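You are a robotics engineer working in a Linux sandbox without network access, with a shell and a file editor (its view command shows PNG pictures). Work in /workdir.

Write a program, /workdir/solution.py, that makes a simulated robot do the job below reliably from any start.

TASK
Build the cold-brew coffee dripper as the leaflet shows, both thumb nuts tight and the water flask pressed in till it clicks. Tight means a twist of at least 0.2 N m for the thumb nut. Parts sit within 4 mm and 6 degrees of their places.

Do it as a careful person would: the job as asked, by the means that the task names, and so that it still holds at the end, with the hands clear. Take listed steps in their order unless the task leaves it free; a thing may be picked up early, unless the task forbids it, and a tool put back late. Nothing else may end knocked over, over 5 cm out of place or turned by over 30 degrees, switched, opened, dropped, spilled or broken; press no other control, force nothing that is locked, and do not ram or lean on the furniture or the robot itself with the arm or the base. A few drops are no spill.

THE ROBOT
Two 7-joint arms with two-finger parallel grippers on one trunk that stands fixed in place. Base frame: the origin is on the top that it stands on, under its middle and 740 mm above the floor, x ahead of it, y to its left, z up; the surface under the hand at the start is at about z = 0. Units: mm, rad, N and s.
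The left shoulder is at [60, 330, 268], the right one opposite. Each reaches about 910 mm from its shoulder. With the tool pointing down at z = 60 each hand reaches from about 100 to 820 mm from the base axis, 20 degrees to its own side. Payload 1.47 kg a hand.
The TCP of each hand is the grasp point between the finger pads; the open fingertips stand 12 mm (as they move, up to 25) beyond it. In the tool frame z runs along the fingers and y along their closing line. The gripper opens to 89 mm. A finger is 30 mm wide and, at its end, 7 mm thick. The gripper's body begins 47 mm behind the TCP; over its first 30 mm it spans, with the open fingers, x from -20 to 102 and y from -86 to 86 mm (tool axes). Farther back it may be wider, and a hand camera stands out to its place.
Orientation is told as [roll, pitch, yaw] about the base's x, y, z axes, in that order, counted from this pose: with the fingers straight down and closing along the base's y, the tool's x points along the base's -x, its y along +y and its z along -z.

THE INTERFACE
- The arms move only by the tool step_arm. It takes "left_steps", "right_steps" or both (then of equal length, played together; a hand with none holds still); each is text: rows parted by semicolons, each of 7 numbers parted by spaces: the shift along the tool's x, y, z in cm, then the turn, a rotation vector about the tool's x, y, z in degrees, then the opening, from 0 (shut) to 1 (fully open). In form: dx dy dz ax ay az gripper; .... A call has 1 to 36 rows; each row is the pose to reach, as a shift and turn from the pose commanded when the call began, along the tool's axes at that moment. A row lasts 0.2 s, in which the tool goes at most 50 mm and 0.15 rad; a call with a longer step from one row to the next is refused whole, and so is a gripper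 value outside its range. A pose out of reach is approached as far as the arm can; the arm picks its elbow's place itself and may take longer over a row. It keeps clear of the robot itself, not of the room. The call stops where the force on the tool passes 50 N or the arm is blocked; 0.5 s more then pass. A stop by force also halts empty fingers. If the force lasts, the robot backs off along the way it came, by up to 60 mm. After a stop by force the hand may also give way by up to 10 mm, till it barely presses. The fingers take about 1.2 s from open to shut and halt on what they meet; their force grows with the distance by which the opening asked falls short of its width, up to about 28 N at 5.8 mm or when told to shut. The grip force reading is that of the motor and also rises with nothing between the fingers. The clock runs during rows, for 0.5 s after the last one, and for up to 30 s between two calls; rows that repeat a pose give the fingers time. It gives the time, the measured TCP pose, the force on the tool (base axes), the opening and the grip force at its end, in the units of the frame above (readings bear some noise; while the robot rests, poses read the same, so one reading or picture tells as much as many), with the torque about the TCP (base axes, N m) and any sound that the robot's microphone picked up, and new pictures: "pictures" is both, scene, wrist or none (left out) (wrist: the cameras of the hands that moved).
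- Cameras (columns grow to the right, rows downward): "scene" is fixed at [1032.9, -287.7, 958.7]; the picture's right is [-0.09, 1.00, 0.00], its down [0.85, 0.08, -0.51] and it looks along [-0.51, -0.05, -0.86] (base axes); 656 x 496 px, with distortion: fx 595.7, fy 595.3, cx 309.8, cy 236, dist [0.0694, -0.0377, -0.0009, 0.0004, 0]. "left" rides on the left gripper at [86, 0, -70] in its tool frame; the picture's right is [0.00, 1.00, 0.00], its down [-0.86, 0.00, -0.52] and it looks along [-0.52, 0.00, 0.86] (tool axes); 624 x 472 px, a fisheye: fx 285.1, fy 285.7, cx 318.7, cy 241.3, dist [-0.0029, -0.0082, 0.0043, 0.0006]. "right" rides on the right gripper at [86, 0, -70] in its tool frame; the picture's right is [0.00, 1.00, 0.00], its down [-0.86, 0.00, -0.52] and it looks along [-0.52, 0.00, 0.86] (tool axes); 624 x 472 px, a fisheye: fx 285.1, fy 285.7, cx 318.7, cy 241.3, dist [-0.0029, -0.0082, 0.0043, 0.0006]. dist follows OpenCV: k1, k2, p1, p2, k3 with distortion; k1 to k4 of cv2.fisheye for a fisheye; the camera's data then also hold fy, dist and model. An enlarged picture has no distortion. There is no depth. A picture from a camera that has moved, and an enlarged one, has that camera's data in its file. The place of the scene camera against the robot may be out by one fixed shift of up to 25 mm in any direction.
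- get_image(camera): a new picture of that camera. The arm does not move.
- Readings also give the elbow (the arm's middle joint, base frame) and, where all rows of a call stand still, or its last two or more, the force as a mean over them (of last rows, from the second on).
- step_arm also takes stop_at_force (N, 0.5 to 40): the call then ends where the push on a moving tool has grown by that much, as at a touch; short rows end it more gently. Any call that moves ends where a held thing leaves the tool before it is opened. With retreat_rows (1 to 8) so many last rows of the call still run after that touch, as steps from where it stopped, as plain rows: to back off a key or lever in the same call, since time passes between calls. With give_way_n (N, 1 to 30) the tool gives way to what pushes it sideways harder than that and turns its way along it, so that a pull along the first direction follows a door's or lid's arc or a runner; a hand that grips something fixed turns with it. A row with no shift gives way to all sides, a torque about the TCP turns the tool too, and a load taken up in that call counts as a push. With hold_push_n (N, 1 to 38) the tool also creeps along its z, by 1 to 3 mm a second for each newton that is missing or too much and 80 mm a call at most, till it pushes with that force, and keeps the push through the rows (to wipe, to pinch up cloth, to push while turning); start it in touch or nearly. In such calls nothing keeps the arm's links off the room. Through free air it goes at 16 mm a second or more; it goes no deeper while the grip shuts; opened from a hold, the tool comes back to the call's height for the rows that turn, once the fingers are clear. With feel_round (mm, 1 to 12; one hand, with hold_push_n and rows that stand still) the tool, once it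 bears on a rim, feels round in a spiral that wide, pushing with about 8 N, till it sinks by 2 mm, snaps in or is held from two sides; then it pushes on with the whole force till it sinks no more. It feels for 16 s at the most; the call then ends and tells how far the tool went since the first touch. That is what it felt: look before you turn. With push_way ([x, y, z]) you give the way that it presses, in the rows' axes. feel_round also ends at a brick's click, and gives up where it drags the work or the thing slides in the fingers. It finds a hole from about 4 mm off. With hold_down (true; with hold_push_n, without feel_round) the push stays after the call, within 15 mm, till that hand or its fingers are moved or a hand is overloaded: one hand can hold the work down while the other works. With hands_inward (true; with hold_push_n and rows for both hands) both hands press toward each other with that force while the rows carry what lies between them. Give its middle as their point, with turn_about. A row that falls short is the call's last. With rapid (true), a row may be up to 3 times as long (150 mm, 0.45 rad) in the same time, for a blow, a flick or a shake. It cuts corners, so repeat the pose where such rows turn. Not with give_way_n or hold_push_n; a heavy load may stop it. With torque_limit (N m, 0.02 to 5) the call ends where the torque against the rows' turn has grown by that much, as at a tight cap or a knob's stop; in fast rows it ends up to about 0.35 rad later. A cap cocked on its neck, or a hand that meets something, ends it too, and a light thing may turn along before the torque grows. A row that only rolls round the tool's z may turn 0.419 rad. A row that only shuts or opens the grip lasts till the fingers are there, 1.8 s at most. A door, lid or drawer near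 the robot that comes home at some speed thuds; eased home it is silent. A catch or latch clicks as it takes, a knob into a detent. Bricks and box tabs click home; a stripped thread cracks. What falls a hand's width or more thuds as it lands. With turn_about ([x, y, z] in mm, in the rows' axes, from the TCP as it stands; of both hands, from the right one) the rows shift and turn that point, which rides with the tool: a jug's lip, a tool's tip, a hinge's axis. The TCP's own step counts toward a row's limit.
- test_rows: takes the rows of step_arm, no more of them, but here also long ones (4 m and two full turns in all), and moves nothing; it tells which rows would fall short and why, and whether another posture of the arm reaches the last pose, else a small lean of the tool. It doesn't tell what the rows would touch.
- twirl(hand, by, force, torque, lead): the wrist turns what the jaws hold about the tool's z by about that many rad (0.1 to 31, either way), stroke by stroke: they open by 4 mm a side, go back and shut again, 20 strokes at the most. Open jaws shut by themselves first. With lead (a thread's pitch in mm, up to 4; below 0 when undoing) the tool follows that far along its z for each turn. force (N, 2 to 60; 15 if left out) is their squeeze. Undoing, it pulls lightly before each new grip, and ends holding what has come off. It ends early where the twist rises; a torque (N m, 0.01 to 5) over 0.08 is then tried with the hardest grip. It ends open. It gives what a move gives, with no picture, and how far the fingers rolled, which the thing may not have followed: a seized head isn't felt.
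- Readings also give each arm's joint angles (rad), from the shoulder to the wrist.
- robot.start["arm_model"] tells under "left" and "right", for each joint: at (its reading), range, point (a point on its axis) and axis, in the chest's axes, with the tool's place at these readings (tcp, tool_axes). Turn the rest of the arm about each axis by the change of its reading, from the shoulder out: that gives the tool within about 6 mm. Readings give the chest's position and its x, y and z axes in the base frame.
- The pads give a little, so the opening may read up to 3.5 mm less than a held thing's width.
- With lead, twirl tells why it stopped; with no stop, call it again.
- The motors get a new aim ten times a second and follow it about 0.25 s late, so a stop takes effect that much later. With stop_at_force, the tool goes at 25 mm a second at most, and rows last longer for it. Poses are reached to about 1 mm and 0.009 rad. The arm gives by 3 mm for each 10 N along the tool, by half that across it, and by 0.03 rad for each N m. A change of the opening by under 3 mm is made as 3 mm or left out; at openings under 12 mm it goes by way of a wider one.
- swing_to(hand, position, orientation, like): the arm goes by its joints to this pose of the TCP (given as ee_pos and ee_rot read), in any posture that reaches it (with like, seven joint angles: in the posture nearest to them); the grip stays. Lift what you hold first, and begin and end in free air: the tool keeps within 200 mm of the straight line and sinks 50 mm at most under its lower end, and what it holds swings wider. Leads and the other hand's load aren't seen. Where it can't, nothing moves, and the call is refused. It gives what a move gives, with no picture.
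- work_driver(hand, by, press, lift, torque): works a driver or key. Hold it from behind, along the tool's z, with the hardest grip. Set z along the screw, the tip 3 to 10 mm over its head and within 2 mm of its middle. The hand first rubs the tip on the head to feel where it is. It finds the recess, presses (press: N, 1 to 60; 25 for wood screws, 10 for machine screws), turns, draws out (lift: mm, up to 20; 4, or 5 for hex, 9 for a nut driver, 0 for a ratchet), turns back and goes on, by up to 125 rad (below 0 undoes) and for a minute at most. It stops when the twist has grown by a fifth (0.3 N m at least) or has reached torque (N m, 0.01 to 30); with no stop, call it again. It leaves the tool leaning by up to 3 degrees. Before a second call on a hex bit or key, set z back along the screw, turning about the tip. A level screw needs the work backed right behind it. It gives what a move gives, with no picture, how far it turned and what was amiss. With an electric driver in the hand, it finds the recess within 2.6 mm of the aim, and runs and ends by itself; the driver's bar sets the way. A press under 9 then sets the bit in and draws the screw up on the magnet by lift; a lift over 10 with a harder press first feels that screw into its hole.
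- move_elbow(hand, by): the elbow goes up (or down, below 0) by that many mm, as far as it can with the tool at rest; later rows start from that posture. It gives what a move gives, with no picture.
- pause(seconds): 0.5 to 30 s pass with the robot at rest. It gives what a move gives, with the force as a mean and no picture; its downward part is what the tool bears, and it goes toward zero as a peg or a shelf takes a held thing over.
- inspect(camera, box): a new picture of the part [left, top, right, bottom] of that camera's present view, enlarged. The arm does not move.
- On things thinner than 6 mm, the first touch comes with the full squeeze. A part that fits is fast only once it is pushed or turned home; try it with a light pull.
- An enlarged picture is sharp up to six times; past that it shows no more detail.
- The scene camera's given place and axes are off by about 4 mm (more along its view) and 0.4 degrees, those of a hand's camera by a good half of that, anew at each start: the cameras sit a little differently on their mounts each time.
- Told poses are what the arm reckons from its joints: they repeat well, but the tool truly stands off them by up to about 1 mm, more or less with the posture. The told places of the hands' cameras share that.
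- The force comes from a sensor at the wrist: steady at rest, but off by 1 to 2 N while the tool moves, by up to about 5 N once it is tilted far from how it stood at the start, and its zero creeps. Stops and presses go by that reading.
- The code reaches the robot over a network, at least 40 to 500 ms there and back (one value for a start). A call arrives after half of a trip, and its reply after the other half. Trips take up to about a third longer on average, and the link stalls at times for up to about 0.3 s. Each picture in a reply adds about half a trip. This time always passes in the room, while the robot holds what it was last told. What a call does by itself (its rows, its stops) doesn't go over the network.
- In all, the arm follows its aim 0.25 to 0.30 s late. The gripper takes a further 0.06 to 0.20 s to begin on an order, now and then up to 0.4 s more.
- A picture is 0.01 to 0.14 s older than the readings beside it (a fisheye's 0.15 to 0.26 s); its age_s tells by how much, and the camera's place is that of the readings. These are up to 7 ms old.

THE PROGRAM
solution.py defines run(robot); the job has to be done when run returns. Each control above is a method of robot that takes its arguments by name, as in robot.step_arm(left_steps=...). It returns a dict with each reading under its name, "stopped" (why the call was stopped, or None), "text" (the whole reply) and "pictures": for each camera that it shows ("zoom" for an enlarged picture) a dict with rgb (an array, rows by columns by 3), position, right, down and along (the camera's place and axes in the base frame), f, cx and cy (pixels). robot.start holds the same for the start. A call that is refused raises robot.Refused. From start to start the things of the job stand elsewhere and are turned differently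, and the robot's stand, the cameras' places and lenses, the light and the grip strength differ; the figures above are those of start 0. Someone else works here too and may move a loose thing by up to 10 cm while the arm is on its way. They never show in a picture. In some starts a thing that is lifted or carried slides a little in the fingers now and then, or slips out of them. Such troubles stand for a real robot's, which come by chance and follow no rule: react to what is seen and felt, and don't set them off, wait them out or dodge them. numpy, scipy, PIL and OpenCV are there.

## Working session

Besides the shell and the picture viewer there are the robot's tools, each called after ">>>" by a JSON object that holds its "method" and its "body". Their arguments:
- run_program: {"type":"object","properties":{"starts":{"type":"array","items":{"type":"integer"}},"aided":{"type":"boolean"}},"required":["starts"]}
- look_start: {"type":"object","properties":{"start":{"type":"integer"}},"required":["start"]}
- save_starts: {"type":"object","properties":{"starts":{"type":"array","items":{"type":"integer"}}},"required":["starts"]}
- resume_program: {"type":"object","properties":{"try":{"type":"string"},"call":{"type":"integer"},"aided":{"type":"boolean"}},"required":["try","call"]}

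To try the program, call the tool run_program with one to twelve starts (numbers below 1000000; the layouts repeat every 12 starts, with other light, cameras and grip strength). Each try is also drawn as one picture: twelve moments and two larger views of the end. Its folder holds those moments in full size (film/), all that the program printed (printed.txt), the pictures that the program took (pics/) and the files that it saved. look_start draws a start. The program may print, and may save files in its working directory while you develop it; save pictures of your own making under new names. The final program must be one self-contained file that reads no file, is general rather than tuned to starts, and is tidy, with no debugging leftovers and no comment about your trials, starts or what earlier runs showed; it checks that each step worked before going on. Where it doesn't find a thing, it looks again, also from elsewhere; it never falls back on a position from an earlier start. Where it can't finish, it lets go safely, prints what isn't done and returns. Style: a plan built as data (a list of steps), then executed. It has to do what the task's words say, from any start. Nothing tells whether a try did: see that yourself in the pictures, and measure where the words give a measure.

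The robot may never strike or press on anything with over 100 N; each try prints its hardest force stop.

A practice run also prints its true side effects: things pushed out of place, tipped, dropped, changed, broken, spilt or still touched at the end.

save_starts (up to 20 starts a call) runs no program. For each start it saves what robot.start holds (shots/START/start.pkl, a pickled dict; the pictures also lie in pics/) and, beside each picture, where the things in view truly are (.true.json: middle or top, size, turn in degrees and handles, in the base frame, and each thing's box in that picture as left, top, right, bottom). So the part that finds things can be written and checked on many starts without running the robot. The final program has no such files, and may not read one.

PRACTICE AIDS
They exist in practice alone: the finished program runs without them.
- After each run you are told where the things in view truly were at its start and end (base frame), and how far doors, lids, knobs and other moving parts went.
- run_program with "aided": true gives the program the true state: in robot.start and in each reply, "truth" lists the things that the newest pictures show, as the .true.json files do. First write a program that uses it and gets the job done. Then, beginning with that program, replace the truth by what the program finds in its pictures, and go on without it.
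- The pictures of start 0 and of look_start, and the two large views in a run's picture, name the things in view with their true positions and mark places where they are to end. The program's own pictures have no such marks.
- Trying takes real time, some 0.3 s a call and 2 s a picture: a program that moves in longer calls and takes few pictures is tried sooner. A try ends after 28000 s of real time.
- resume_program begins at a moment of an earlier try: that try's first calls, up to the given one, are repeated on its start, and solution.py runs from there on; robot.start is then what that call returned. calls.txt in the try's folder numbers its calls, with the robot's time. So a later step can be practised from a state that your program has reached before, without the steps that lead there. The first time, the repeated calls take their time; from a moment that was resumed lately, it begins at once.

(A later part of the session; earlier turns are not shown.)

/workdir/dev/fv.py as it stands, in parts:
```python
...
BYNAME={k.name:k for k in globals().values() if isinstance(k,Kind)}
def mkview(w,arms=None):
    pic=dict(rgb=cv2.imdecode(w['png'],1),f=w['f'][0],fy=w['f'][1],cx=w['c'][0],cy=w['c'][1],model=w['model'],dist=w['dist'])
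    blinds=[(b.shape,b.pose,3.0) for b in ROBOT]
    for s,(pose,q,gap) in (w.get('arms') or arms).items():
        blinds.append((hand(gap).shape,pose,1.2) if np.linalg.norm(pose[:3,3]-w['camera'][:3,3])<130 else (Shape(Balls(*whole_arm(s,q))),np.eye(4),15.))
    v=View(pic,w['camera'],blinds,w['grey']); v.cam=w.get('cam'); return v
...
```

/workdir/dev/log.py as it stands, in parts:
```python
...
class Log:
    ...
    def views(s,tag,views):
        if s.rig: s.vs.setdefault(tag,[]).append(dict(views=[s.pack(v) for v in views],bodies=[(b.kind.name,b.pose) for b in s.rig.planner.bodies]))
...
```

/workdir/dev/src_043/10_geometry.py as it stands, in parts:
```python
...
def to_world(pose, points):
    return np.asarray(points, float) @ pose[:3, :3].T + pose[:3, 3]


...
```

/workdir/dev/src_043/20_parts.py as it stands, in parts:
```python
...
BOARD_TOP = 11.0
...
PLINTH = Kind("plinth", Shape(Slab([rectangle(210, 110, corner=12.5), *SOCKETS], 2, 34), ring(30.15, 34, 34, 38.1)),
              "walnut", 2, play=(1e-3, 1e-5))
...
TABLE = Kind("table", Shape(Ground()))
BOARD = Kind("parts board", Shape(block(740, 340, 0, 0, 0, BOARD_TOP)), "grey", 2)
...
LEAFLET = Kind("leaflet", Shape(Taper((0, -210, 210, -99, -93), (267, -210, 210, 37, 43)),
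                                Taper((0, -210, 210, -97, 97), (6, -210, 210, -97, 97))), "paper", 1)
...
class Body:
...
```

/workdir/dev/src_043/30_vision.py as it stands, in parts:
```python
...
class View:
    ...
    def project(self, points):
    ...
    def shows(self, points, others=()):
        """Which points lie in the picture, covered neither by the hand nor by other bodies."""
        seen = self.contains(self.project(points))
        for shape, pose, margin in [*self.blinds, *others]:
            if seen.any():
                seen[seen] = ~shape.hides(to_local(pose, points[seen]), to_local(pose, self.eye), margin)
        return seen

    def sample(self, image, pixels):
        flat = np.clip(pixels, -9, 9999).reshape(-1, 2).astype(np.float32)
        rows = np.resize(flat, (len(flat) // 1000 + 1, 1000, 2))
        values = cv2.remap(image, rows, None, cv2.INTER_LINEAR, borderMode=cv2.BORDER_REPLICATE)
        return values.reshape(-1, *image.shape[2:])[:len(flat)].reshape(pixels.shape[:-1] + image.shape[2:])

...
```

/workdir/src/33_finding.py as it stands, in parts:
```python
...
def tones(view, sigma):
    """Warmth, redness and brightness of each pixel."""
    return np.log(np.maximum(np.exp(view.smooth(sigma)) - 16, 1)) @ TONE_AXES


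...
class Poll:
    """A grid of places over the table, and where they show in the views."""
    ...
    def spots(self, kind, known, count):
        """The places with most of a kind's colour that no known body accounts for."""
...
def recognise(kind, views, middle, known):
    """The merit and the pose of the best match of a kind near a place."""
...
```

```bash
cd /workdir; cat src/70_scout.py; cat dev/fv.py
```

```text
# ---------------------------------------------------------------- looking

SURE = 0.5          # share of a part's edges that agree where it truly is
CERTAIN = 0.65      # share that another thing doesn't reach
LIKELY = 0.33       # merit of a match that is worth a closer look
PLAYS = (1.2, 3, 7, 3, 3, 7, 7)                 # how far (mm) a thing is taken to be off, fit after fit
TIPS = (0, 0.3, -0.3, 0.6, -0.6, 0.9, -0.9)     # how far (rad) a part is taken to have tipped between the pads


def with_axis_across(grip, kind):
    """A grip as flat pads leave it: the part's axis midway between them, a flat side on each."""
    middle = Z * np.mean(kind.grip[:2])
    axes = turn_onto(grip[:3, 2], unit(grip[:3, 2] * [1, 0, 1])) @ grip[:3, :3]
    if kind.folds == 4:
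        axes = axes @ spin(2, -wrap(4 * np.arctan2(axes[1, 0], axes[1, 1])) / 4)
    return frame(to_world(grip, middle) * [1, 0, 1] - axes @ middle, axes)


def grip_belief(arm, play, tip):
    """Where a held part may be, if it has tipped (rad) about the closing line and can have slid by play (mm)."""
    kind, closing = arm.held.kind, unit(arm.grip[1, :3] * [1, 1, 0])
    pivot = frame(Z * np.mean(kind.grip[:2]), np.array([np.cross(closing, Z), closing, Z]).T)
    return Belief(arm.held.pose @ pivot @ frame(axes=spin(1, tip)) @ inverse(pivot), (play, 0.5, play),
                  (0.012, play / 30, play / 30 if kind.folds == 2 else 0.012), pivot)


def loose_belief(kind, pose, play, rise):
    """Where a part at rest may be, if it can be off by play sideways and by rise upwards (mm)."""
    return Belief(pose, (play, play, rise), (rise / 30, rise / 30, play / 30), frame(kind.shape.middle, pose[:3, :3].T))


def flat_belief(pose, play):
    return Belief(pose, (play, play, 1), (0.003, 0.003, play / 150))


def yaw_of(direction):
    return np.arctan2(direction[1], direction[0])


def levelled(pose):
    return frame(pose[:3, 3], spin(2, yaw_of(pose[:3, 0])))


def leaning_through(pose, hole, clearance=1.0):
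    """A post's pose, leant no more than it takes for the post to pass through a hole."""
    hole = to_local(pose, hole)
    excess = max(0, 1 - clearance / (np.hypot(*hole[:2]) + 1e-9))
    return pose @ frame(axes=turn_onto(Z, hole * [excess, excess, 1]))


def distinctness(kind, pose, views):
    """How well a part's edges show in some views: less for glass, and for a nut from the side of its collar."""
    facing = [max(0, pose[:3, 2] @ unit(pose[:3, 3] - view.eye)) for view in views if kind is NUT]
    return kind.clarity / (1 + 0.2 * np.mean(facing or 0))


def around(body, margin):
    """Points that enclose a body with a margin."""
    skin = body.shape.skin(body.shape.reach / 8)
    return to_world(body.pose, skin + margin * unit(skin - body.shape.middle))


class Scout:
    """Keeps track of things that are near where they are thought to be."""

    def __init__(self, rig):
        self.rig, self.planner, self.bodies, self.one = rig, rig.planner, rig.planner.bodies, rig.planner.one

    def dripper(self):
        return [body for body in self.bodies if body.home is not None]

    def blinds(self, *ignored):
        return as_blinds([body for body in self.bodies if body not in ignored and body.kind not in (TABLE, BOARD)])

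    def aim(self, arm, point, distance, rise, bearing, ignored=()):
        """Aims an empty hand's camera at a point, from a direction in degrees; tells whether it could."""
        self.rig.withdraw(arm, FULL_GAP)
        joints = self.planner.vantage(arm, point, distance, np.radians(rise), np.radians(bearing), ignored)
        if joints is None:
            return False
        try:
            self.rig.swing(arm, joints)
        except NoWay:
            return False
        return True

    def lookout(self, point, distance, rise, bearing, ignored=()):
        """Aims the camera of whichever empty hand can at a point; gives that arm, or None."""
        for arm in self.rig.arms.values():
            if arm.held or not arm.calibrated and self.planner.vantage(
                    arm, point, distance, np.radians(rise), np.radians(bearing), ignored) is None:
                continue
            self.prepare(arm)
            if self.aim(arm, point, distance, rise, bearing, ignored):
                return arm
        return None

    def calibrate(self, arm, play):
        """Finds how a hand's camera truly sits, from views of the plinth, which may be off by play (mm)."""
        plinth, views = self.one(PLINTH), []
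        for rise, bearing in ((80, 180), (55, 225), (55, 135), (55, 45), (55, -45)):
            if self.aim(arm, plinth.middle, max(290, self.height() + 120), rise, bearing, self.dripper()):
                views.append(self.rig.close_up(arm.side, around(plinth, play)))
        belief, correction = flat_belief(plinth.pose, play), Belief(np.eye(4), 3, 0.007)
        agreement = fit([(plinth.shape, belief)], views, self.blinds(plinth), (2 * play, 7, 5, 3, 2, 1.2, 0.8, 0.6),
                        [0.3] * len(views), correction)
        LOG.keep([(plinth.shape, belief)], play); LOG.fit(views, agreement); LOG.say("cal", correction.departure, belief.pose[:3, 3])  #DEV
        if agreement < CERTAIN:
            raise Astray(plinth, "isn't where it seemed")
        self.rig.corrections[arm.side] = self.rig.corrections[arm.side] @ correction.pose
        self.move_dripper(belief.pose)
        arm.calibrated = True

    def tune(self, camera, views):
        """Takes the tone of the board as a camera's grey."""
        grid = list(itertools.product(range(-360, 361, 15), range(-160, 161, 15), [BOARD_TOP]))
        points = to_world(self.one(BOARD).pose, grid)
        samples = [view.sample(tones(view, 0.8), view.project(points[view.shows(points)])) for view in views]
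        self.rig.greys[camera] = np.median(np.vstack(samples), 0)
        for view in views:
            view.grey = self.rig.greys[camera]
        colour_map.cache_clear()

    def prepare(self, arm):
        if not arm.calibrated:
            self.calibrate(arm, 2)
            self.tune(arm.side, [self.rig.picture(arm.side)])

    def height(self):
        return max(to_world(part.pose, part.shape.corners)[:, 2].max() for part in self.dripper())

    def move_dripper(self, pose):
        for part in self.dripper():
            part.pose = levelled(pose) @ part.home

    def measure(self, body, views, poses, plays):
        """How well a part agrees with the views, and where, when it is fitted from the best of some first poses."""
        finds = []
        for k, start in enumerate(poses):
            def items(play):
                return [(body.shape, loose_belief(body.kind, start, play, play if len(views) > 1 else 0.8))]

            agreement, (pose,) = best_fit(items, views, self.blinds(body), (3,) if k else plays)
            doubt = unrest(body.kind, pose, self.planner.things(body)) * (len(views) > 1) + 0.03 * bool(k)
            finds.append((agreement / distinctness(body.kind, pose, views) - doubt, pose))
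            LOG.hush = True  #DEV
        LOG.hush = False; len(poses) > 1 and LOG.say("   alikes", np.array([m for m, p in finds]))  #DEV
        return max(finds, key=merit_of)

    def track(self, view, body):
        """Measures a part that isn't held; tells whether it was seen."""
        poses = [body.pose, *(look_alikes(POST, body.pose) if body.kind is POST else ())]
        merit, pose = self.measure(body, [view], poses, PLAYS)
        if merit > SURE:
            body.pose = pose
        return merit > SURE

    def track_held(self, view, arm):
        """Measures how a part lies in the hand; tells whether it was seen."""
        body, finds = arm.held, []
        for tip in TIPS:
            agreement, (pose,) = best_fit(lambda play: [(body.shape, grip_belief(arm, play, tip))], [view],
                                          self.blinds(body), (3, 7) if tip else (0.3, *PLAYS, 12, 12, 12))
            finds.append((agreement / body.kind.clarity - 0.08 * bool(tip), pose))
            if finds[-1][0] > 0.75:
                break
        merit, pose = max(finds, key=merit_of)
        if merit > SURE:
            arm.hold(body, pose)
        return merit > SURE

    def track_dripper(self, views, near, plays=PLAYS):
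        """Measures the dripper near a point: it may sway as a whole, and each part in its play."""
        parts = self.dripper()

        def items(play):
            motion = Belief(np.eye(4), play, play / 250, frame(near))
            return [(part.shape, Belief(part.pose, *(np.multiply(own, min(1, play)) for own in part.kind.play),
                                        rides_on=motion)) for part in parts]

        agreement, poses = best_fit(items, views, self.blinds(*parts), plays)
        if agreement > SURE:
            for part, pose in zip(parts, poses):
                part.pose = pose
            for post, shelf in itertools.product(parts, parts):
                if post.kind is POST and shelf.kind is NARROW_SHELF:
                    post.pose = leaning_through(post.pose, to_world(shelf.pose, post.home[:3, 3] * X))
        return agreement > SURE

    def close_views(self, body):
        """Enlarged views of a part from unlike sides."""
        middle, views = body.middle, []
        facing = np.degrees(yaw_of(SHOULDER["right"] - middle))
        for rise, bearing in ((50, 55), (50, -55), (50, 180), (85, 0)):
            arm = self.lookout(middle, 170 + body.shape.reach, rise, facing + bearing, [body])
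            if arm:
                views.append(self.rig.close_up(arm.side, around(body, 18)))
                if angle_between(views[0].eye - middle, views[-1].eye - middle) > 0.6:
                    break
        return views

    def examine(self, body):
        """Looks closely whether a loose part is about where it seems, and puts its pose right; gives the views."""
        for _ in range(2):
            views, middle = self.close_views(body), body.middle
            merit, pose = self.measure(body, views, [body.pose, *look_alikes(body.kind, body.pose)], (3,))
            if merit < 0.82:
                other = recognise(body.kind, views, middle, [known for known in self.bodies if known is not body])[1]
                if other is not None:
                    merit, pose = max((merit, pose), self.measure(body, views, [other], (3,)), key=merit_of)
            if merit > SURE:
                body.pose = pose
            if np.linalg.norm(body.middle - middle) < 15:
                break
        return views if merit > CERTAIN else []


class Searcher(Scout):
    """Finds things whose place isn't known."""

    def find_plinth(self, views, known, spots):
        poll = Poll(views, self.one(BOARD).pose, (480, 280), [], heights=(25, 45))
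        merit, pose = max([(0, None), *(recognise(PLINTH, views, spot, known)
                                        for spot in [*spots, *poll.spots(PLINTH, known, 3)])], key=merit_of)
        LOG.say("plinth", merit, pose)  #DEV
        return pose if merit > SURE else None

    def overview(self):
        """Finds the board, the leaflet and the plinth from high above."""
        for control in (self.rig.withdraw, self.rig.park):
            for side in SIDES[::-1]:
                control(self.rig.arms[side])
        arm, scene, fresh = self.rig.arms["right"], self.rig.picture("scene"), []
        for reach, bearings in ((420, (-45, 5, 55)), (620, (65, 25, -15))):
            fresh += [self.rig.picture(arm.side) for bearing in bearings
                      if self.aim(arm, SHOULDER[arm.side] * [1, 1, 0] + reach * heading(np.radians(bearing)),
                                  520, 75, bearing + 180)]
            LOG.views("over", [scene, *fresh])  #DEV
            poll = Poll([scene, *fresh], frame((400, 0, 0)), (600, 950), [], 12, np.arange(BOARD_TOP, 300, 36))
            self.bodies[1:] = [Body(BOARD, poll.sheet(BOARD)[1])]
            self.tune("scene", [scene])
            self.tune(arm.side, fresh)
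            merit, pose = poll.sheet(LEAFLET)
            self.bodies.append(Body(LEAFLET, pose))
            LOG.say("sheets", merit, *[(b.kind.name, b.pose[:3, 3], round(np.degrees(yaw_of(b.pose[:3, 0])))) for b in self.bodies[1:]])  #DEV
            pose = self.find_plinth(fresh, self.bodies, [])
            if merit > 0.4 and pose is not None:
                self.bodies.append(Body(PLINTH, pose, np.eye(4)))
                return
        raise Setback("the board, the plinth and the leaflet weren't all found")

    def tour(self, stations, distance=320):
        """Wide views of (point, rise, bearing) stations."""
        arms = (self.lookout(point, distance, rise, bearing, self.bodies) for point, rise, bearing in stations)
        return [self.rig.picture(arm.side) for arm in arms if arm]

    def rounds(self):
        """Stations from which the whole board shows, and others that show it and the table round it differently."""
        board = self.one(BOARD).pose
        yaw = np.degrees(yaw_of(board[:3, 0]))
        return [[(to_world(board, (u, v, 20)), rise, yaw + bearing) for v, rise, bearing in sides for u in spots]
                for spots, sides in (((-280, -90, 100, 290), ((-70, 80, 90), (70, 55, -90), (0, 55, 90))),
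                                     ((-330, -110, 110, 330), ((-170, 60, 0), (170, 60, 180), (0, 45, 45))),
                                     ((-420, -140, 140, 420), ((-230, 80, -90), (230, 80, 90), (0, 70, -135))))]

    def settle_board(self, views):
        """Puts the board, the table and the leaflet right, and adds the board's fixtures."""
        for body in (self.one(BOARD), self.one(LEAFLET)):
            belief = flat_belief(body.pose, 15)
            fit([(body.shape, belief)], views, self.blinds(body), (30, 20, 12, 8, 5, 3))
            LOG.say(body.kind.name, belief.pose[:3, 3], np.degrees(np.arctan2(belief.pose[1, 0], belief.pose[0, 0])))  #DEV
            body.pose = levelled(belief.pose)
        pose = self.one(TABLE).pose = self.one(BOARD).pose
        pose[2, 3] = self.one(PLINTH).pose[2, 3] - BOARD_TOP
        self.bodies.append(Body(FIXTURES, max(
            (pose, pose @ frame(axes=spin(2, np.pi))),
            key=lambda pose: fit([(FIXTURES.shape, flat_belief(pose, 1))], views, self.blinds(), (3, 2, 1.5)))))

    def confirm(self, kind, poses):
        """Adds a part at the first of the poses where a close look shows one; tells whether it did."""
        for pose in poses:
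            body, found = Body(kind, pose), False
            self.bodies.append(body)
            try:
                found = self.examine(body)
            finally:
                if not found:
                    self.bodies.remove(body)
            if found:
                return True
        return False

    def gather(self, kinds, views, poll, doubt=0):
        """Adds the parts of these kinds that show in the views; gives the kinds that don't.

        With more doubt, more and poorer matches are looked at.
        """
        LOG.views("tour", views)  #DEV
        missing = []
        for kind in kinds:
            finds = []
            for spot in poll.spots(kind, self.bodies, 5 + 2 * doubt):
                finds.append(recognise(kind, views, spot, self.bodies))
                if finds[-1][0] > 0.9 * kind.clarity:
                    break
            finds.sort(key=merit_of, reverse=True)
            LOG.say("gather", kind.name, *[(round(m, 2), Body(kind, p).middle.round()) for m, p in finds if p is not None])  #DEV
            if not self.confirm(kind, [pose for merit, pose in finds[:3 + doubt] if merit > LIKELY / (1 + doubt)]):
                missing.append(kind)
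        return missing

    def search(self, kinds, views):
        """Tours the table round after round till parts of all these kinds are found."""
        for doubt, stations in enumerate(self.rounds()):
            views = views + self.tour(stations)
            if not any(body.kind is FIXTURES for body in self.bodies):
                self.settle_board(views)
            poll = Poll(views, self.one(BOARD).pose, (560, 380), [self.one(LEAFLET)])
            kinds = self.gather(kinds, views, poll, doubt)
            if not kinds:
                return
        raise Lost("can't find the " + ", the ".join(kind.name for kind in kinds))

    def survey(self, kinds):
        """Finds all that stands on the table."""
        self.bodies[:] = [Body(TABLE, frame())]
        with self.planner.shunning(HAZE, frame()):
            self.overview()
        self.planner.shunned[1:] = [Body(BEYOND, self.one(BOARD).pose)]
        with self.planner.shunning(CROWD, self.one(BOARD).pose):
            self.calibrate(self.rig.arms["right"], 6)
            self.search(kinds, [])

    def seek(self, kind, poses, near):
        """Finds a part that has gone astray: at one of some poses, else near a point, else anywhere."""
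        with self.planner.shunning(CROWD, self.one(BOARD).pose):
            if not self.confirm(kind, poses):
                views = self.tour([(near * [1, 1, 0] + 20 * Z, 55, bearing) for bearing in (45, 135, 225, 315)])
                poll = Poll(views, frame(near * [1, 1, 0]), (150, 150), [self.one(LEAFLET)],
                            heights=np.arange(10, self.height() + 50, 16))
                if self.gather([kind], views, poll):
                    self.search([kind], views)

    def seek_dripper(self):
        """Finds the dripper again, which may have been moved."""
        plinth, height = self.one(PLINTH), self.height()
        with self.planner.shunning(HAZE, frame(Z * (height - HAZE.shape.box[1, 2]))):
            views = self.tour([(plinth.middle, 60, bearing) for bearing in (45, 135, 225, 315)], height + 220)
        pose = self.find_plinth(views, [body for body in self.bodies if body.home is None], [plinth.middle])
        if pose is None:
            raise Lost("can't find the plinth")
        self.move_dripper(pose @ frame(axes=spin(2, np.pi * (pose[:3, 0] @ plinth.pose[:3, 0] < 0))))
        self.calibrate(next(arm for arm in self.rig.arms.values() if not arm.held), 4)


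"""fv.py run cols idx... : overlay logged fits"""
from sv import *
BYNAME={k.name:k for k in globals().values() if isinstance(k,Kind)}
def mkview(w,arms=None):
    pic=dict(rgb=cv2.imdecode(w['png'],1),f=w['f'][0],fy=w['f'][1],cx=w['c'][0],cy=w['c'][1],model=w['model'],dist=w['dist'])
    blinds=[(b.shape,b.pose,3.0) for b in ROBOT]
    for s,(pose,q,gap) in (w.get('arms') or arms).items():
        blinds.append((hand(gap).shape,pose,1.2) if np.linalg.norm(pose[:3,3]-w['camera'][:3,3])<130 else (Shape(Balls(*whole_arm(s,q))),np.eye(4),15.))
    v=View(pic,w['camera'],blinds,w['grey']); v.cam=w.get('cam'); return v
def rundir(run): return glob.glob(f'/workdir/runs/{run}*')[0] if 'start' not in run else f'/workdir/runs/{run}'
def getfit(run,i,F={}):
    if run not in F: F[run]=L(rundir(run)+'/fits.pkl')
    e=F[run][i]
    return e,[mkview(w,e['arms']) for w in e['views']]
def overlay(v,items,spacing=2.5):
    im=np.clip(v.rgb*1.3,0,255).astype('u1')
    for k,(s,p) in enumerate(items):
        pts,_=visible_edges(s,p,v,[(a,b,.5) for j,(a,b) in enumerate(items) if j!=k],spacing)
        for u in v.project(to_world(p,pts)): cv2.circle(im,tuple(int(round(a*16)) for a in u),14,[(255,0,0),(0,255,0),(0,255,255),(255,0,255)][k%4],-1,cv2.LINE_AA,4)
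    return im
if __name__=='__main__':
    ims=[]; run=sys.argv[1]
    for i in sys.argv[3:]:
        if ':' in i: run,i=i.split(':')
        e,vs=getfit(run,int(i))
        for v in vs[:2]:
            im=overlay(v,[(BYNAME[n].shape,p) for n,p,*_ in e['items']])
            cv2.putText(im,f"{i} {e['tag']} "+' '.join('%.2f'%a for a in e['ag']),(4,20),0,.7,(255,255,0),2,cv2.LINE_AA); ims.append(im)
    tile(ims,int(sys.argv[2]),size=min(624,1800//int(sys.argv[2])))
```

```bash
cd /workdir; cat src/20_parts.py src/30_vision.py; cat dev/t78.py
```

```text
# ---------------------------------------------------------------- the kit (mm; z is up in the finished dripper)


@dataclass(eq=False)
class Kind:
    name: str
    shape: Shape
    colour: str = ""
    folds: int = 0          # equal turns about z; 0 for a round part
    grip: tuple = ()        # lowest z, highest z and width of the stretch that the pads take
    leans: tuple = (0, -15, 15, -30, 30, -45, 45, -60, 60, -75, -90, 90, -135, 135)    # degrees from the tool to -z
    play: tuple = ((0.4, 0.4, 0.3), (0.003, 0.003, 0.004))     # how far (mm, rad) it may stand off its place
    stands: bool = True     # whether it stays upright on a flat top
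    clarity: float = 1.0    # how well its edges show; less for glass


def turned(profile, plain=(), rounded=()):
    return Shape(Lathe(profile, plain=plain, rounded=rounded))


def block(length, width, x, y, bottom, top):
    return Slab([rectangle(length, width, x, y)], bottom, top)


def ring(inner, outer, bottom, top, centre=(0, 0)):
    return Lathe([(inner, bottom), (outer, bottom), (outer, top), (inner, top)], centre)


SPAN = 75.1
BOARD_TOP = 11.0
SOCKETS = [rectangle(16.8, 16.8, x) for x in (SPAN, -SPAN)]

PLINTH = Kind("plinth", Shape(Slab([rectangle(210, 110, corner=12.5), *SOCKETS], 2, 34), ring(30.15, 34, 34, 38.1)),
              "walnut", 2, play=(1e-3, 1e-5))
POST = Kind("post", Shape(block(16, 16, 0, 0, 0, 122), block(12, 12, 0, 0, 122, 222),
                          Lathe([(0, 222), (3.7, 222), (3.7, 245), (2.7, 246), (0, 246)], plain=(1, 2))),
            "beech", 4, (62, 121, 16), (-45, -55, -65, -90, 75, 90), (0.3, (0.006, 0.006, 0.02)), False)
WIDE_SHELF = Kind("wide shelf", Shape(Slab([shelf_outline(190, 34, 8.5, 37), circle(23.3),
                                            rectangle(13, 13, SPAN), rectangle(13, 13, -SPAN)], 0.3, 10)),
                  "walnut", 2, (0, 10, 74), (0,))
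NARROW_SHELF = Kind("narrow shelf", Shape(Slab([shelf_outline(190, 34, 8.5, 27), circle(13.4),
                                                circle(4.5, SPAN), circle(4.5, -SPAN)], 0.3, 10)),
                    "walnut", 2, (0, 10, 54), (0,))
CARAFE = Kind("carafe", turned([(0, 0), (26, 0), (29, 3), (29, 53), (23, 68.5), (25, 78.4), (23, 78.4), (21, 68.5),
                                (27, 53), (27, 4), (0, 4)], plain=(4, 6, 7, 8, 9), rounded=(2, 3)),
              "green", 0, (3, 51, 58), clarity=0.8)
GLASS = Kind("grounds glass", turned([(0, 0), (21.3, 0), (22.5, 1.4), (22.5, 22), (27.5, 22), (27.5, 70), (25, 70),
                                      (25, 45.1), (0, 45.1)], plain=(1,)),
             "coffee", 0, (22, 70, 55), clarity=0.85)
SIEVE = Kind("sieve", turned([(0, 0), (22.9, 0), (22.9, 2.7), (22.1, 3.1), (3, 3.1), (3, 24), (8, 24), (8, 39),
                              (7, 40), (0, 40)], plain=(2,)),
             "steel", 0, (24, 39, 16))
NUT = Kind("thumb nut", turned([(4.25, 0), (9, 0), (9, 4), (13.6, 4), (13.6, 16), (4.25, 16)]),
           "brass", 0, (4, 16, 27), (0, -20, 20, -40, 40, -62, 62, -90, 90, -118, 118, 180))
VALVE = Kind("valve", turned([(0, 0), (1.4, 0), (3, 9), (12.7, 9), (12.7, 28), (20.75, 28), (20.75, 46), (16.3, 46),
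                              (15.4, 45), (15.4, 32), (0, 32)], plain=(2, 9)),
             "brass", 0, (28, 46, 41.5), stands=False)
FLASK = Kind("flask", turned([(0, 0), (14.2, 0), (15, 0.8), (15, 16.7), (29, 27.8), (29, 85), (26.5, 85), (26.5, 30),
                              (0, 30)], plain=(1, 7)),
             "blue", 0, (28, 85, 58), clarity=0.82)
LID = Kind("lid", turned([(0, 0), (25.8, 0), (25.8, 7), (29, 7), (29, 12), (28, 13), (7.9, 13), (10, 28), (8, 30),
                          (0, 30)], plain=(1, 2, 5)),
           "walnut", 0, (15, 29, 20))

TALL_HOLDER, LOW_HOLDER = (300, -110), (300, -25)
TABLE = Kind("table", Shape(Ground()))
BOARD = Kind("parts board", Shape(block(740, 340, 0, 0, 0, BOARD_TOP)), "grey", 2)
FIXTURES = Kind("rails and holders",
                Shape(block(10, 115, -100, -92.5, BOARD_TOP, 19), block(10, 115, 60, -92.5, BOARD_TOP, 21),
                      block(180, 10, -255, 95, BOARD_TOP, 19), block(180, 10, -255, -15, BOARD_TOP, 19),
                      ring(13.4, 19, BOARD_TOP, 39, TALL_HOLDER), ring(15.8, 22, BOARD_TOP, 23, LOW_HOLDER)),
                "", 1)
LEAFLET = Kind("leaflet", Shape(Taper((0, -210, 210, -99, -93), (267, -210, 210, 37, 43)),
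                                Taper((0, -210, 210, -97, 97), (6, -210, 210, -97, 97))), "paper", 1)
SHEETS = {BOARD: ((-370, -170, BOARD_TOP), (740, 0, 0), (0, 340, 0)),     # a corner and the sides of the big face
          LEAFLET: ((-210, -99, 0), (420, 0, 0), (0, 136, 267))}
MAST = Kind("mast", Shape(Lathe([(0, 0), (52, 0), (52, 55), (42, 75), (30, 100), (0, 100)]),
                          block(190, 56, -12, 0, 100, 130), Taper((130, -22, 20, -18, 18), (900, -140, 20, -18, 18))))
STAND = Kind("arm base", turned([(0, 0), (63, 0), (63, 12), (46, 12), (46, 320), (0, 320)]))

BERTH = Kind("room round an arm's base that the robot keeps its hands out of",
             turned([(0, 0), (86, 0), (86, 92), (72, 118), (72, 320), (0, 320)]))
FENCE = Kind("room that the cameras don't search",
             Shape(Slab([rectangle(3000, 3000), rectangle(1600, 1580, 400)], 0, 900)))
BEYOND = Kind("room far from the board, where other furniture may stand",
              Shape(Slab([rectangle(3000, 3000), rectangle(1800, 1140)], 0, 190)))
HAZE = Kind("room that unseen things may take",
            Shape(Slab([rectangle(2400, 2400), circle(250, 60, y=330), circle(250, 60, y=-330)], 0, 290)))
CROWD = Kind("room that unseen parts may take", Shape(block(1000, 620, 0, 0, 0, 90)))


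@dataclass(eq=False)
class Body:
    kind: Kind
    pose: np.ndarray
    home: np.ndarray = None     # its pose on the plinth, once it is part of the dripper

    @property
    def shape(self):
        return self.kind.shape

    @property
    def middle(self):
        return to_world(self.pose, self.shape.middle)

    @property
    def tilt(self):
        return angle_between(self.pose[:3, 2], Z)


def gaps(points, bodies, limit=28.0):
    """Distances from points to the nearest of the bodies; limit where that is farther."""
    flat = points.reshape(-1, 3)
    least = np.full(len(flat), float(limit))
    low, high = flat.min(0), flat.max(0)
    for body in bodies:
        corners = to_world(body.pose, body.shape.corners)
        start, end = corners.min(0) - limit, corners.max(0) + limit
        if np.all(start < high) and np.all(end > low):
            near = np.flatnonzero(np.all((flat > start) & (flat < end), 1))
            least[near] = np.minimum(least[near], body.shape.distance(to_local(body.pose, flat[near])))
    return least.reshape(points.shape[:-1])


# ---------------------------------------------------------------- pictures

TONES = np.log(np.arange(256, dtype=np.float32) + 20)
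EDGE_SLOPE = 0.02       # change of tone per pixel at which an edge begins to count
EDGE_SWELL = 0.15       # how far (mm) all of a part's outline may seem moved outwards or inwards


def told_pose(picture):
    axes = np.array([picture["right"], picture["down"], picture["along"]]).T
    return frame(picture["position"], Rotation.from_matrix(axes).as_matrix())


class View:
    """A picture with the pose of its camera (axes: right, down, along).

    Blinds are (shape, pose, margin) of what stood in the way; grey is the tone of the parts board in this camera.
    """

    def __init__(self, picture, camera, blinds=(), grey=None):
        self.rgb, self.camera, self.blinds, self.grey = picture["rgb"], camera, list(blinds), grey
        self.focal = np.array([picture["f"], picture.get("fy", picture["f"])])
        self.centre = np.array([picture["cx"], picture["cy"]])
        self.model, self.dist = picture.get("model"), picture.get("dist")

    @property
    def eye(self):
        return self.camera[:3, 3]

    def project(self, points):
        p = to_local(self.camera, points)
        off, depth = np.hypot(p[..., 0], p[..., 1]) + 1e-9, np.maximum(p[..., 2], 1e-3)
        if self.model == "fisheye":
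            angle = np.arctan2(off, p[..., 2])
            scale = angle * np.polyval([*self.dist[::-1], 1], np.minimum(angle, 1.4) ** 2) / off
        elif self.model:
            scale = np.polyval([self.dist[1], self.dist[0], 1], np.minimum(off / depth, 1) ** 2) / depth
        else:
            scale = 1 / depth
        return p[..., :2] * scale[..., None] * self.focal + self.centre

    def contains(self, pixels, border=3):
        size = np.array(self.rgb.shape[1::-1])
        inside = np.all((pixels > border) & (pixels < size - 1 - border), -1)
        if self.model == "fisheye":
            inside &= np.linalg.norm(pixels - self.centre, axis=-1) < 300 - border
        return inside

    def shows(self, points, others=()):
        """Which points lie in the picture, covered neither by the hand nor by other bodies."""
        seen = self.contains(self.project(points))
        for shape, pose, margin in [*self.blinds, *others]:
            if seen.any():
                seen[seen] = ~shape.hides(to_local(pose, points[seen]), to_local(pose, self.eye), margin)
        return seen

    def sample(self, image, pixels):
        flat = np.clip(pixels, -9, 9999).reshape(-1, 2).astype(np.float32)
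        rows = np.resize(flat, (len(flat) // 1000 + 1, 1000, 2))
        values = cv2.remap(image, rows, None, cv2.INTER_LINEAR, borderMode=cv2.BORDER_REPLICATE)
        return values.reshape(-1, *image.shape[2:])[:len(flat)].reshape(pixels.shape[:-1] + image.shape[2:])

    def smooth(self, sigma):
        return cv2.GaussianBlur(cv2.LUT(self.rgb, TONES), (0, 0), sigma)

    def cover(self, bodies):
        """A map of the pixels that the hulls of some bodies take."""
        mask = np.zeros(self.rgb.shape[:2], np.uint8)
        for body in bodies:
            pixels = self.project(to_world(body.pose, body.shape.skin(body.shape.reach / 8)))
            cv2.fillConvexPoly(mask, cv2.convexHull(np.clip(pixels, -2e3, 2e3).astype(np.int32)), 1)
        return cv2.dilate(mask, np.ones((5, 5)))

    def match_edges(self, points, tangents, reach):
        """Looks for an edge across each model edge, within reach (mm).

        Gives the direction in space in which each point would have to move, how far (mm),
        the size of a pixel there (mm) and how distinct the edge is (0 to 1).
        """
        rays = unit(points - self.eye)
        normals = unit(np.cross(tangents, rays))
        pixels = self.project(points)
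        ahead = unit(self.project(points + 0.1 * tangents) - pixels)
        across = np.stack([-ahead[:, 1], ahead[:, 0]], 1)
        gain = np.sum((self.project(points + 0.1 * normals) - pixels) * across, 1) / 0.1
        gain = np.where(np.abs(gain) < 1e-3, 1e-3, gain)
        span = max(2.5, reach * np.median(np.abs(gain)))
        stride = max(0.5, span / 14)
        steps = np.arange(-np.ceil(span / stride) - 3, np.ceil(span / stride) + 4) * stride
        image = self.smooth(0.8 if stride < 1 else 1.4 if stride < 2 else 2.4)
        grid = pixels[:, None] + steps[None, :, None] * across[:, None]
        strips = [self.sample(image, grid + k * max(1.5, stride) * ahead[:, None]) for k in (-2, -1, 0, 1, 2)]
        slopes = np.diff(np.mean(strips, 0), axis=1)
        slopes = np.linalg.norm(slopes[:, 1:] + slopes[:, :-1], axis=2) / (2 * stride) * max(1, stride)
        inner, offsets = slopes[:, 1:-1], steps[2:-2]
        peak = (inner >= slopes[:, :-2]) & (inner > slopes[:, 2:])
        distinct = inner ** 2 / (inner ** 2 + EDGE_SLOPE ** 2)
        best = np.argmax(peak * distinct * inner ** 0.25 * np.exp(-(offsets / span) ** 2), 1)
        row = np.arange(len(points))
        left, mid, right = (slopes[row, best + k] for k in range(3))
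        found = offsets[best] + stride * np.clip((left - right) / (2 * (left + right - 2 * mid) - 1e-9), -0.5, 0.5)
        usable = peak[row, best] & (np.abs(np.sum(tangents * rays, 1)) < 0.97)
        return normals, found / gain, 1 / np.abs(gain), distinct[row, best] * usable


def visible_edges(shape, pose, view, others, spacing):
    points, tangents = shape.edges(to_local(pose, view.eye), spacing)
    seen = view.shows(to_world(pose, points), others)
    return points[seen], tangents[seen]


def as_blinds(bodies):
    return [(body.shape, body.pose, 1.0) for body in bodies]


class Belief:
    """A pose to be fitted, and how far (mm, rad) it may be off along and about the axes of a pivot frame.

    A belief may ride on another one, which then stands for a motion of the room.
    """

    def __init__(self, pose, shift, twist, pivot=None, rides_on=None):
        self.pivot, self.rides_on = np.eye(4) if pivot is None else pivot, rides_on
        self.prior = self.centre = pose @ self.pivot
        self.stiffness = np.concatenate([np.broadcast_to(shift, 3), np.broadcast_to(twist, 3)]) ** -2.0

    @property
    def pose(self):
        own = self.centre @ inverse(self.pivot)
        return self.rides_on.pose @ own if self.rides_on else own

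    @property
    def departure(self):
        change = inverse(self.prior) @ self.centre
        return np.concatenate([change[:3, 3], turn_vector(change[:3, :3])])

    def nudge(self, step):
        self.centre = self.centre @ frame(step[:3], turn(step[3:]))

    def sway(self, points, normals):
        return sway(self.pose @ self.pivot, points, normals)


def sway(pose, points, normals):
    """How far points move along their normals as a frame shifts along and turns about its axes."""
    normals = normals @ pose[:3, :3]
    return np.hstack([normals, np.cross(to_local(pose, points), normals)])


def fit(items, views, others, reaches, slack=(), correction=None):
    """Moves the beliefs of (shape, belief) items till their edges lie on those of the views.

    Gives the share of their edges that agree. Slack is how far (mm) each view's camera may be off, and
    correction a belief about the mount that they share; the views are then corrected too.
    """
    plain = [view.camera for view in views]
    slips = [Belief(np.eye(4), play, 1e-4) for play in slack]
    beliefs = [*(belief for _, belief in items), *(belief.rides_on for _, belief in items), correction, *slips]
    beliefs = [belief for belief in dict.fromkeys(beliefs) if belief]
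    stiffness = np.concatenate([*(belief.stiffness for belief in beliefs), np.full(len(items), EDGE_SWELL ** -2)])
    for reach in reaches:
        rows = []
        for (i, (shape, belief)), (k, view) in itertools.product(enumerate(items), enumerate(views)):
            pose, cover = belief.pose, [*others, *((s, b.pose, 0.5) for s, b in items if b is not belief)]
            edges, tangents = visible_edges(shape, pose, view, cover, np.clip(shape.reach / 60, 1.2, 5))
            if len(edges) < 8:
                continue
            points = to_world(pose, edges)
            normals, offsets, pixel, distinct = view.match_edges(points, tangents @ pose[:3, :3].T, reach)
            sways = {b: b.sway(points, normals) for b in (belief, belief.rides_on) if b}
            sways.update({b: -sway(view.camera, points, normals) for b in (correction, *slips[k:k + 1])})
            swell = shape.distance(edges + normals @ pose[:3, :3]) - shape.distance(edges - normals @ pose[:3, :3])
            jacobian = np.hstack([*(sways.get(b, np.zeros((len(points), 6))) for b in beliefs),
                                  np.outer(np.clip(swell, -1, 1), np.arange(len(items)) == i)])
            trust = distinct * min(1, 150 / len(points)) / (0.1 ** 2 + (0.7 * pixel) ** 2)
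            rows.append((jacobian, offsets, pixel, distinct, trust))
        if not rows:
            return 0.0
        jacobian, offsets, pixel, distinct, trust = (np.concatenate(column) for column in zip(*rows))
        pull = stiffness * np.concatenate([*(belief.departure for belief in beliefs), np.zeros(len(items))])
        step = np.zeros(len(stiffness))
        for k in range(8):
            scale = np.maximum(np.hypot(0.5 * pixel, 0.12), reach / 2 * 0.8 ** k)
            weights = trust / (1 + ((offsets - jacobian @ step) / scale) ** 2) ** 2
            step = np.linalg.solve(jacobian.T @ (jacobian * weights[:, None]) + np.diag(stiffness),
                                   jacobian.T @ (weights * offsets) - pull)
        for belief, part in zip(beliefs, step[:-len(items)].reshape(-1, 6)):
            belief.nudge(part)
        for view, camera, slip in zip(views, plain, slips):
            view.camera = camera @ (correction.pose if correction else np.eye(4)) @ slip.pose
    return np.sum(distinct * (np.abs(offsets - jacobian @ step) < np.hypot(0.8 * pixel, 0.3))) / (len(pixel) + 10)


def best_fit(items_with, views, others, plays):
    """Fits items with more and more play (mm) till they agree well; gives the best agreement, and their poses.

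    A play that comes again is tried from another first pose.
    """
    best, random = None, np.random.default_rng(0)
    for k, play in enumerate(plays):
        items = items_with(play)
        if play in plays[:k]:
            belief = items[0][1].rides_on or items[0][1]
            belief.nudge(random.normal(0, 1.2, 6) / np.sqrt(belief.stiffness))
        wide = [reach for reach in (2.5 * play, 1.8 * play, 1.2 * play, 0.7 * play) if reach > 3]
        agreement = fit(items, [copy.copy(view) for view in views] if len(views) > 1 else views, others,
                        (*wide, 3, 2, 1.2, 0.8, 0.5), [0.3] * len(views) if len(views) > 1 else ())
        if not best or agreement > best[0] + 0.04:
            best = agreement, [belief.pose for _, belief in items]
            LOG.keep(items, play)  #DEV
        if agreement > 0.8:
            break
    LOG.fit(views, best[0])  #DEV
    return best


"""t78.py gain [every]: rank of the true spot of each kind in the first tour of logged runs"""
from fv import *
import os,multiprocessing as mp
cv2.setNumThreads(1)
KINDS_=PLAN[0].kinds
dirs=[os.path.dirname(f) for f in sorted(glob.glob('/workdir/runs/*/views.pkl')) if f.split('/')[-2]>='021']
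lay=lambda d:int(d.split('start')[1])%12
if not os.path.exists('/tmp/refparts.pkl'):
    ref={}
    for d in dirs[::-1]:
        if lay(d) in ref or 'Not done' in open(d+'/printed.txt').read() or 'find the parts' in open(d+'/printed.txt').read(): continue
        F=L(d+'/fits.pkl'); k=max(i for i,e in enumerate(F[:60]) if e['tag']=='examine' and all(f['tag'] in('examine','calibrate') for f in F[:i]))
        ref[lay(d)]=[(n,p) for n,p in F[k+1]['bodies'] if BYNAME[n].grip]
    pickle.dump(ref,open('/tmp/refparts.pkl','wb'))
REF=L('/tmp/refparts.pkl')
def exposed(ws,bodies,level):
    vs=[mkview(w) for w in ws]
    if level:
        gain=np.exp(level-vs[0].grey[2])
        vs=[]
        for w in ws:
            v=mkview(w); v.rgb=np.clip(v.rgb*gain,0,255).astype('u1'); vs.append(v)
        grid=list(itertools.product(range(-360,361,15),range(-160,161,15),[BOARD_TOP])); pts=to_world(next(b for b in bodies if b.kind is BOARD).pose,grid)
        g=np.median(np.vstack([v.sample(tones(v,.8),v.project(pts[v.shows(pts)])) for v in vs]),0)
        for v in vs: v.grey=g
    return vs
def setup(d,level,tour=0):
    V=L(d+'/views.pkl')
    if 'tour' not in V: return None
    e=V['tour'][tour]; known=[Body(BYNAME[n],p) for n,p in e['bodies'] if not BYNAME[n].grip]
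    return exposed(e['views'],known,level),known,[Body(BYNAME[n],p) for n,p in REF[lay(d)]]
def dist(spot,b): return min(gaps(spot[None],[b])[0],np.linalg.norm(spot-b.middle)-12)
def job(a):
    d,level=a; s=setup(d,level)
    if not s: return None
    vs,known,parts=s
    poll=Poll(vs,next(b for b in known if b.kind is BOARD).pose,(560,380),[b for b in known if b.kind is LEAFLET]); ranks=[]
    for kind in KINDS_:
        cands=[b for b in parts if b.kind is kind]; hit=(-1,cands[0])
        for i,spot in enumerate(poll.spots(kind,known,5)):
            b=min(cands,key=lambda b:dist(spot,b))
            if dist(spot,b)<15: hit=(i,b);break
        ranks.append(hit[0]); parts.remove(hit[1]); known.append(hit[1])
    return d.split('/')[-1],ranks
if __name__=='__main__':
    print([len(v) for v in REF.values()],[k.name[:6] for k in KINDS_])
    for level in map(float,sys.argv[1].split(',')):
        ds=dirs[::-1][::int(sys.argv[2])]+[d for d in dirs if d.endswith('165')]*(int(sys.argv[2])>1)
        R=[r for r in mp.Pool(2).map(job,[(d,level) for d in ds]) if r]; A=np.array([r[1] for r in R])
        print('level',level,'n',len(R),'missed',(A<0).sum(0),'late',(A>1).sum(0),'165:',[r[1] for r in R if r[0].endswith('165')][:1],flush=True)
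```

```bash
cd /workdir/dev; cat > t79.py <<'EOF'
"""t79.py every: find_plinth on the logged overview views"""
from fv import *
import os,multiprocessing as mp
cv2.setNumThreads(1)
dirs=[os.path.dirname(f) for f in sorted(glob.glob('/workdir/runs/*/views.pkl')) if f.split('/')[-2]>='021']
def job(d):
    V=L(d+'/views.pkl')
    if 'over' not in V: return None
    F=L(d+'/fits.pkl')
    cal=[e for e in F if e['tag']=='calibrate' and e['ag'][0]>.65]
    if not cal: return None
    true=cal[0]['items'][0][1]
    e=V['over'][0]; vs=[mkview(w) for w in e['views']]
    t=V['tour'][0] if 'tour' in V else None
    if t is None: return None
    known=[Body(BYNAME[n],p) for n,p in t['bodies'] if BYNAME[n] in (TABLE,BOARD,LEAFLET)]
    fresh=vs[1:]
    board=next(b for b in known if b.kind is BOARD)
    grid=list(itertools.product(range(-360,361,15),range(-160,161,15),[BOARD_TOP])); pts=to_world(board.pose,grid)
    g=np.median(np.vstack([v.sample(tones(v,.8),v.project(pts[v.shows(pts)])) for v in fresh]),0)
    for v in fresh: v.grey=g
    poll=Poll(fresh,board.pose,(480,280),[],heights=(25,45))
    finds=[recognise(PLINTH,fresh,spot,known) for spot in poll.spots(PLINTH,known,3)]
    m,p=max(finds,key=merit_of)
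    return d.split('/')[-1],round(m,2),np.linalg.norm(p[:2,3]-true[:2,3]).round(1),len(V['over'])
if __name__=='__main__':
    ds=dirs[::-1][::int(sys.argv[1])]+[d for d in dirs if d.endswith(('160','164'))]
    R=[r for r in mp.Pool(2).map(job,ds) if r]
    for r in R:
        if r[2]>4 or r[1]<.8 or r[3]>1: print(r)
    print(len(R),np.percentile([r[1] for r in R],[0,10,50,100]))
EOF
time python3 t79.py 1
```

```text
('043_start165', np.float64(0.85), np.float64(3.1), 3)
('043_start164', np.float64(0.88), np.float64(4.2), 2)
('043_start160', np.float64(0.99), np.float64(1.5), 3)
('043_start156', np.float64(0.91), np.float64(5.9), 1)
('037_start140', np.float64(0.83), np.float64(4.2), 1)
('037_start139', np.float64(0.88), np.float64(4.5), 1)
('033_start127', np.float64(0.78), np.float64(5.9), 1)
('033_start125', np.float64(0.83), np.float64(5.6), 1)
('033_start123', np.float64(0.8), np.float64(5.6), 1)
('033_start122', np.float64(0.79), np.float64(3.0), 1)
('031_start113', np.float64(0.78), np.float64(5.0), 1)
('031_start108', np.float64(0.81), np.float64(4.3), 1)
('029_start92', np.float64(0.78), np.float64(4.1), 1)
('029_start91', np.float64(0.78), np.float64(5.0), 1)
('029_start88', np.float64(0.75), np.float64(2.5), 1)
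('029_start84', np.float64(0.71), np.float64(3.1), 1)
('027_start81', np.float64(0.83), np.float64(5.0), 2)
('027_start56', np.float64(0.77), np.float64(3.2), 1)
('027_start49', np.float64(0.76), np.float64(5.6), 1)
('026_start44', np.float64(0.81), np.float64(5.7), 1)
('026_start40', np.float64(0.9), np.float64(2.8), 2)
('022_start48', np.float64(0.86), np.float64(5.6), 1)
('022_start34', np.float64(0.65), np.float64(29.7), 1)
('022_start32', np.float64(0.86), np.float64(6.0), 1)
('021_start42', np.float64(0.81), np.float64(5.4), 1)
('021_start31', np.float64(0.87), np.float64(5.0), 1)
('021_start28', np.float64(0.9), np.float64(4.2), 1)
('043_start160', np.float64(0.99), np.float64(1.5), 3)
('043_start164', np.float64(0.88), np.float64(4.2), 2)
105 [0.65 0.8  0.9  1.07]
real	1m21.928s
user	2m33.615s
sys	0m1.237s
```

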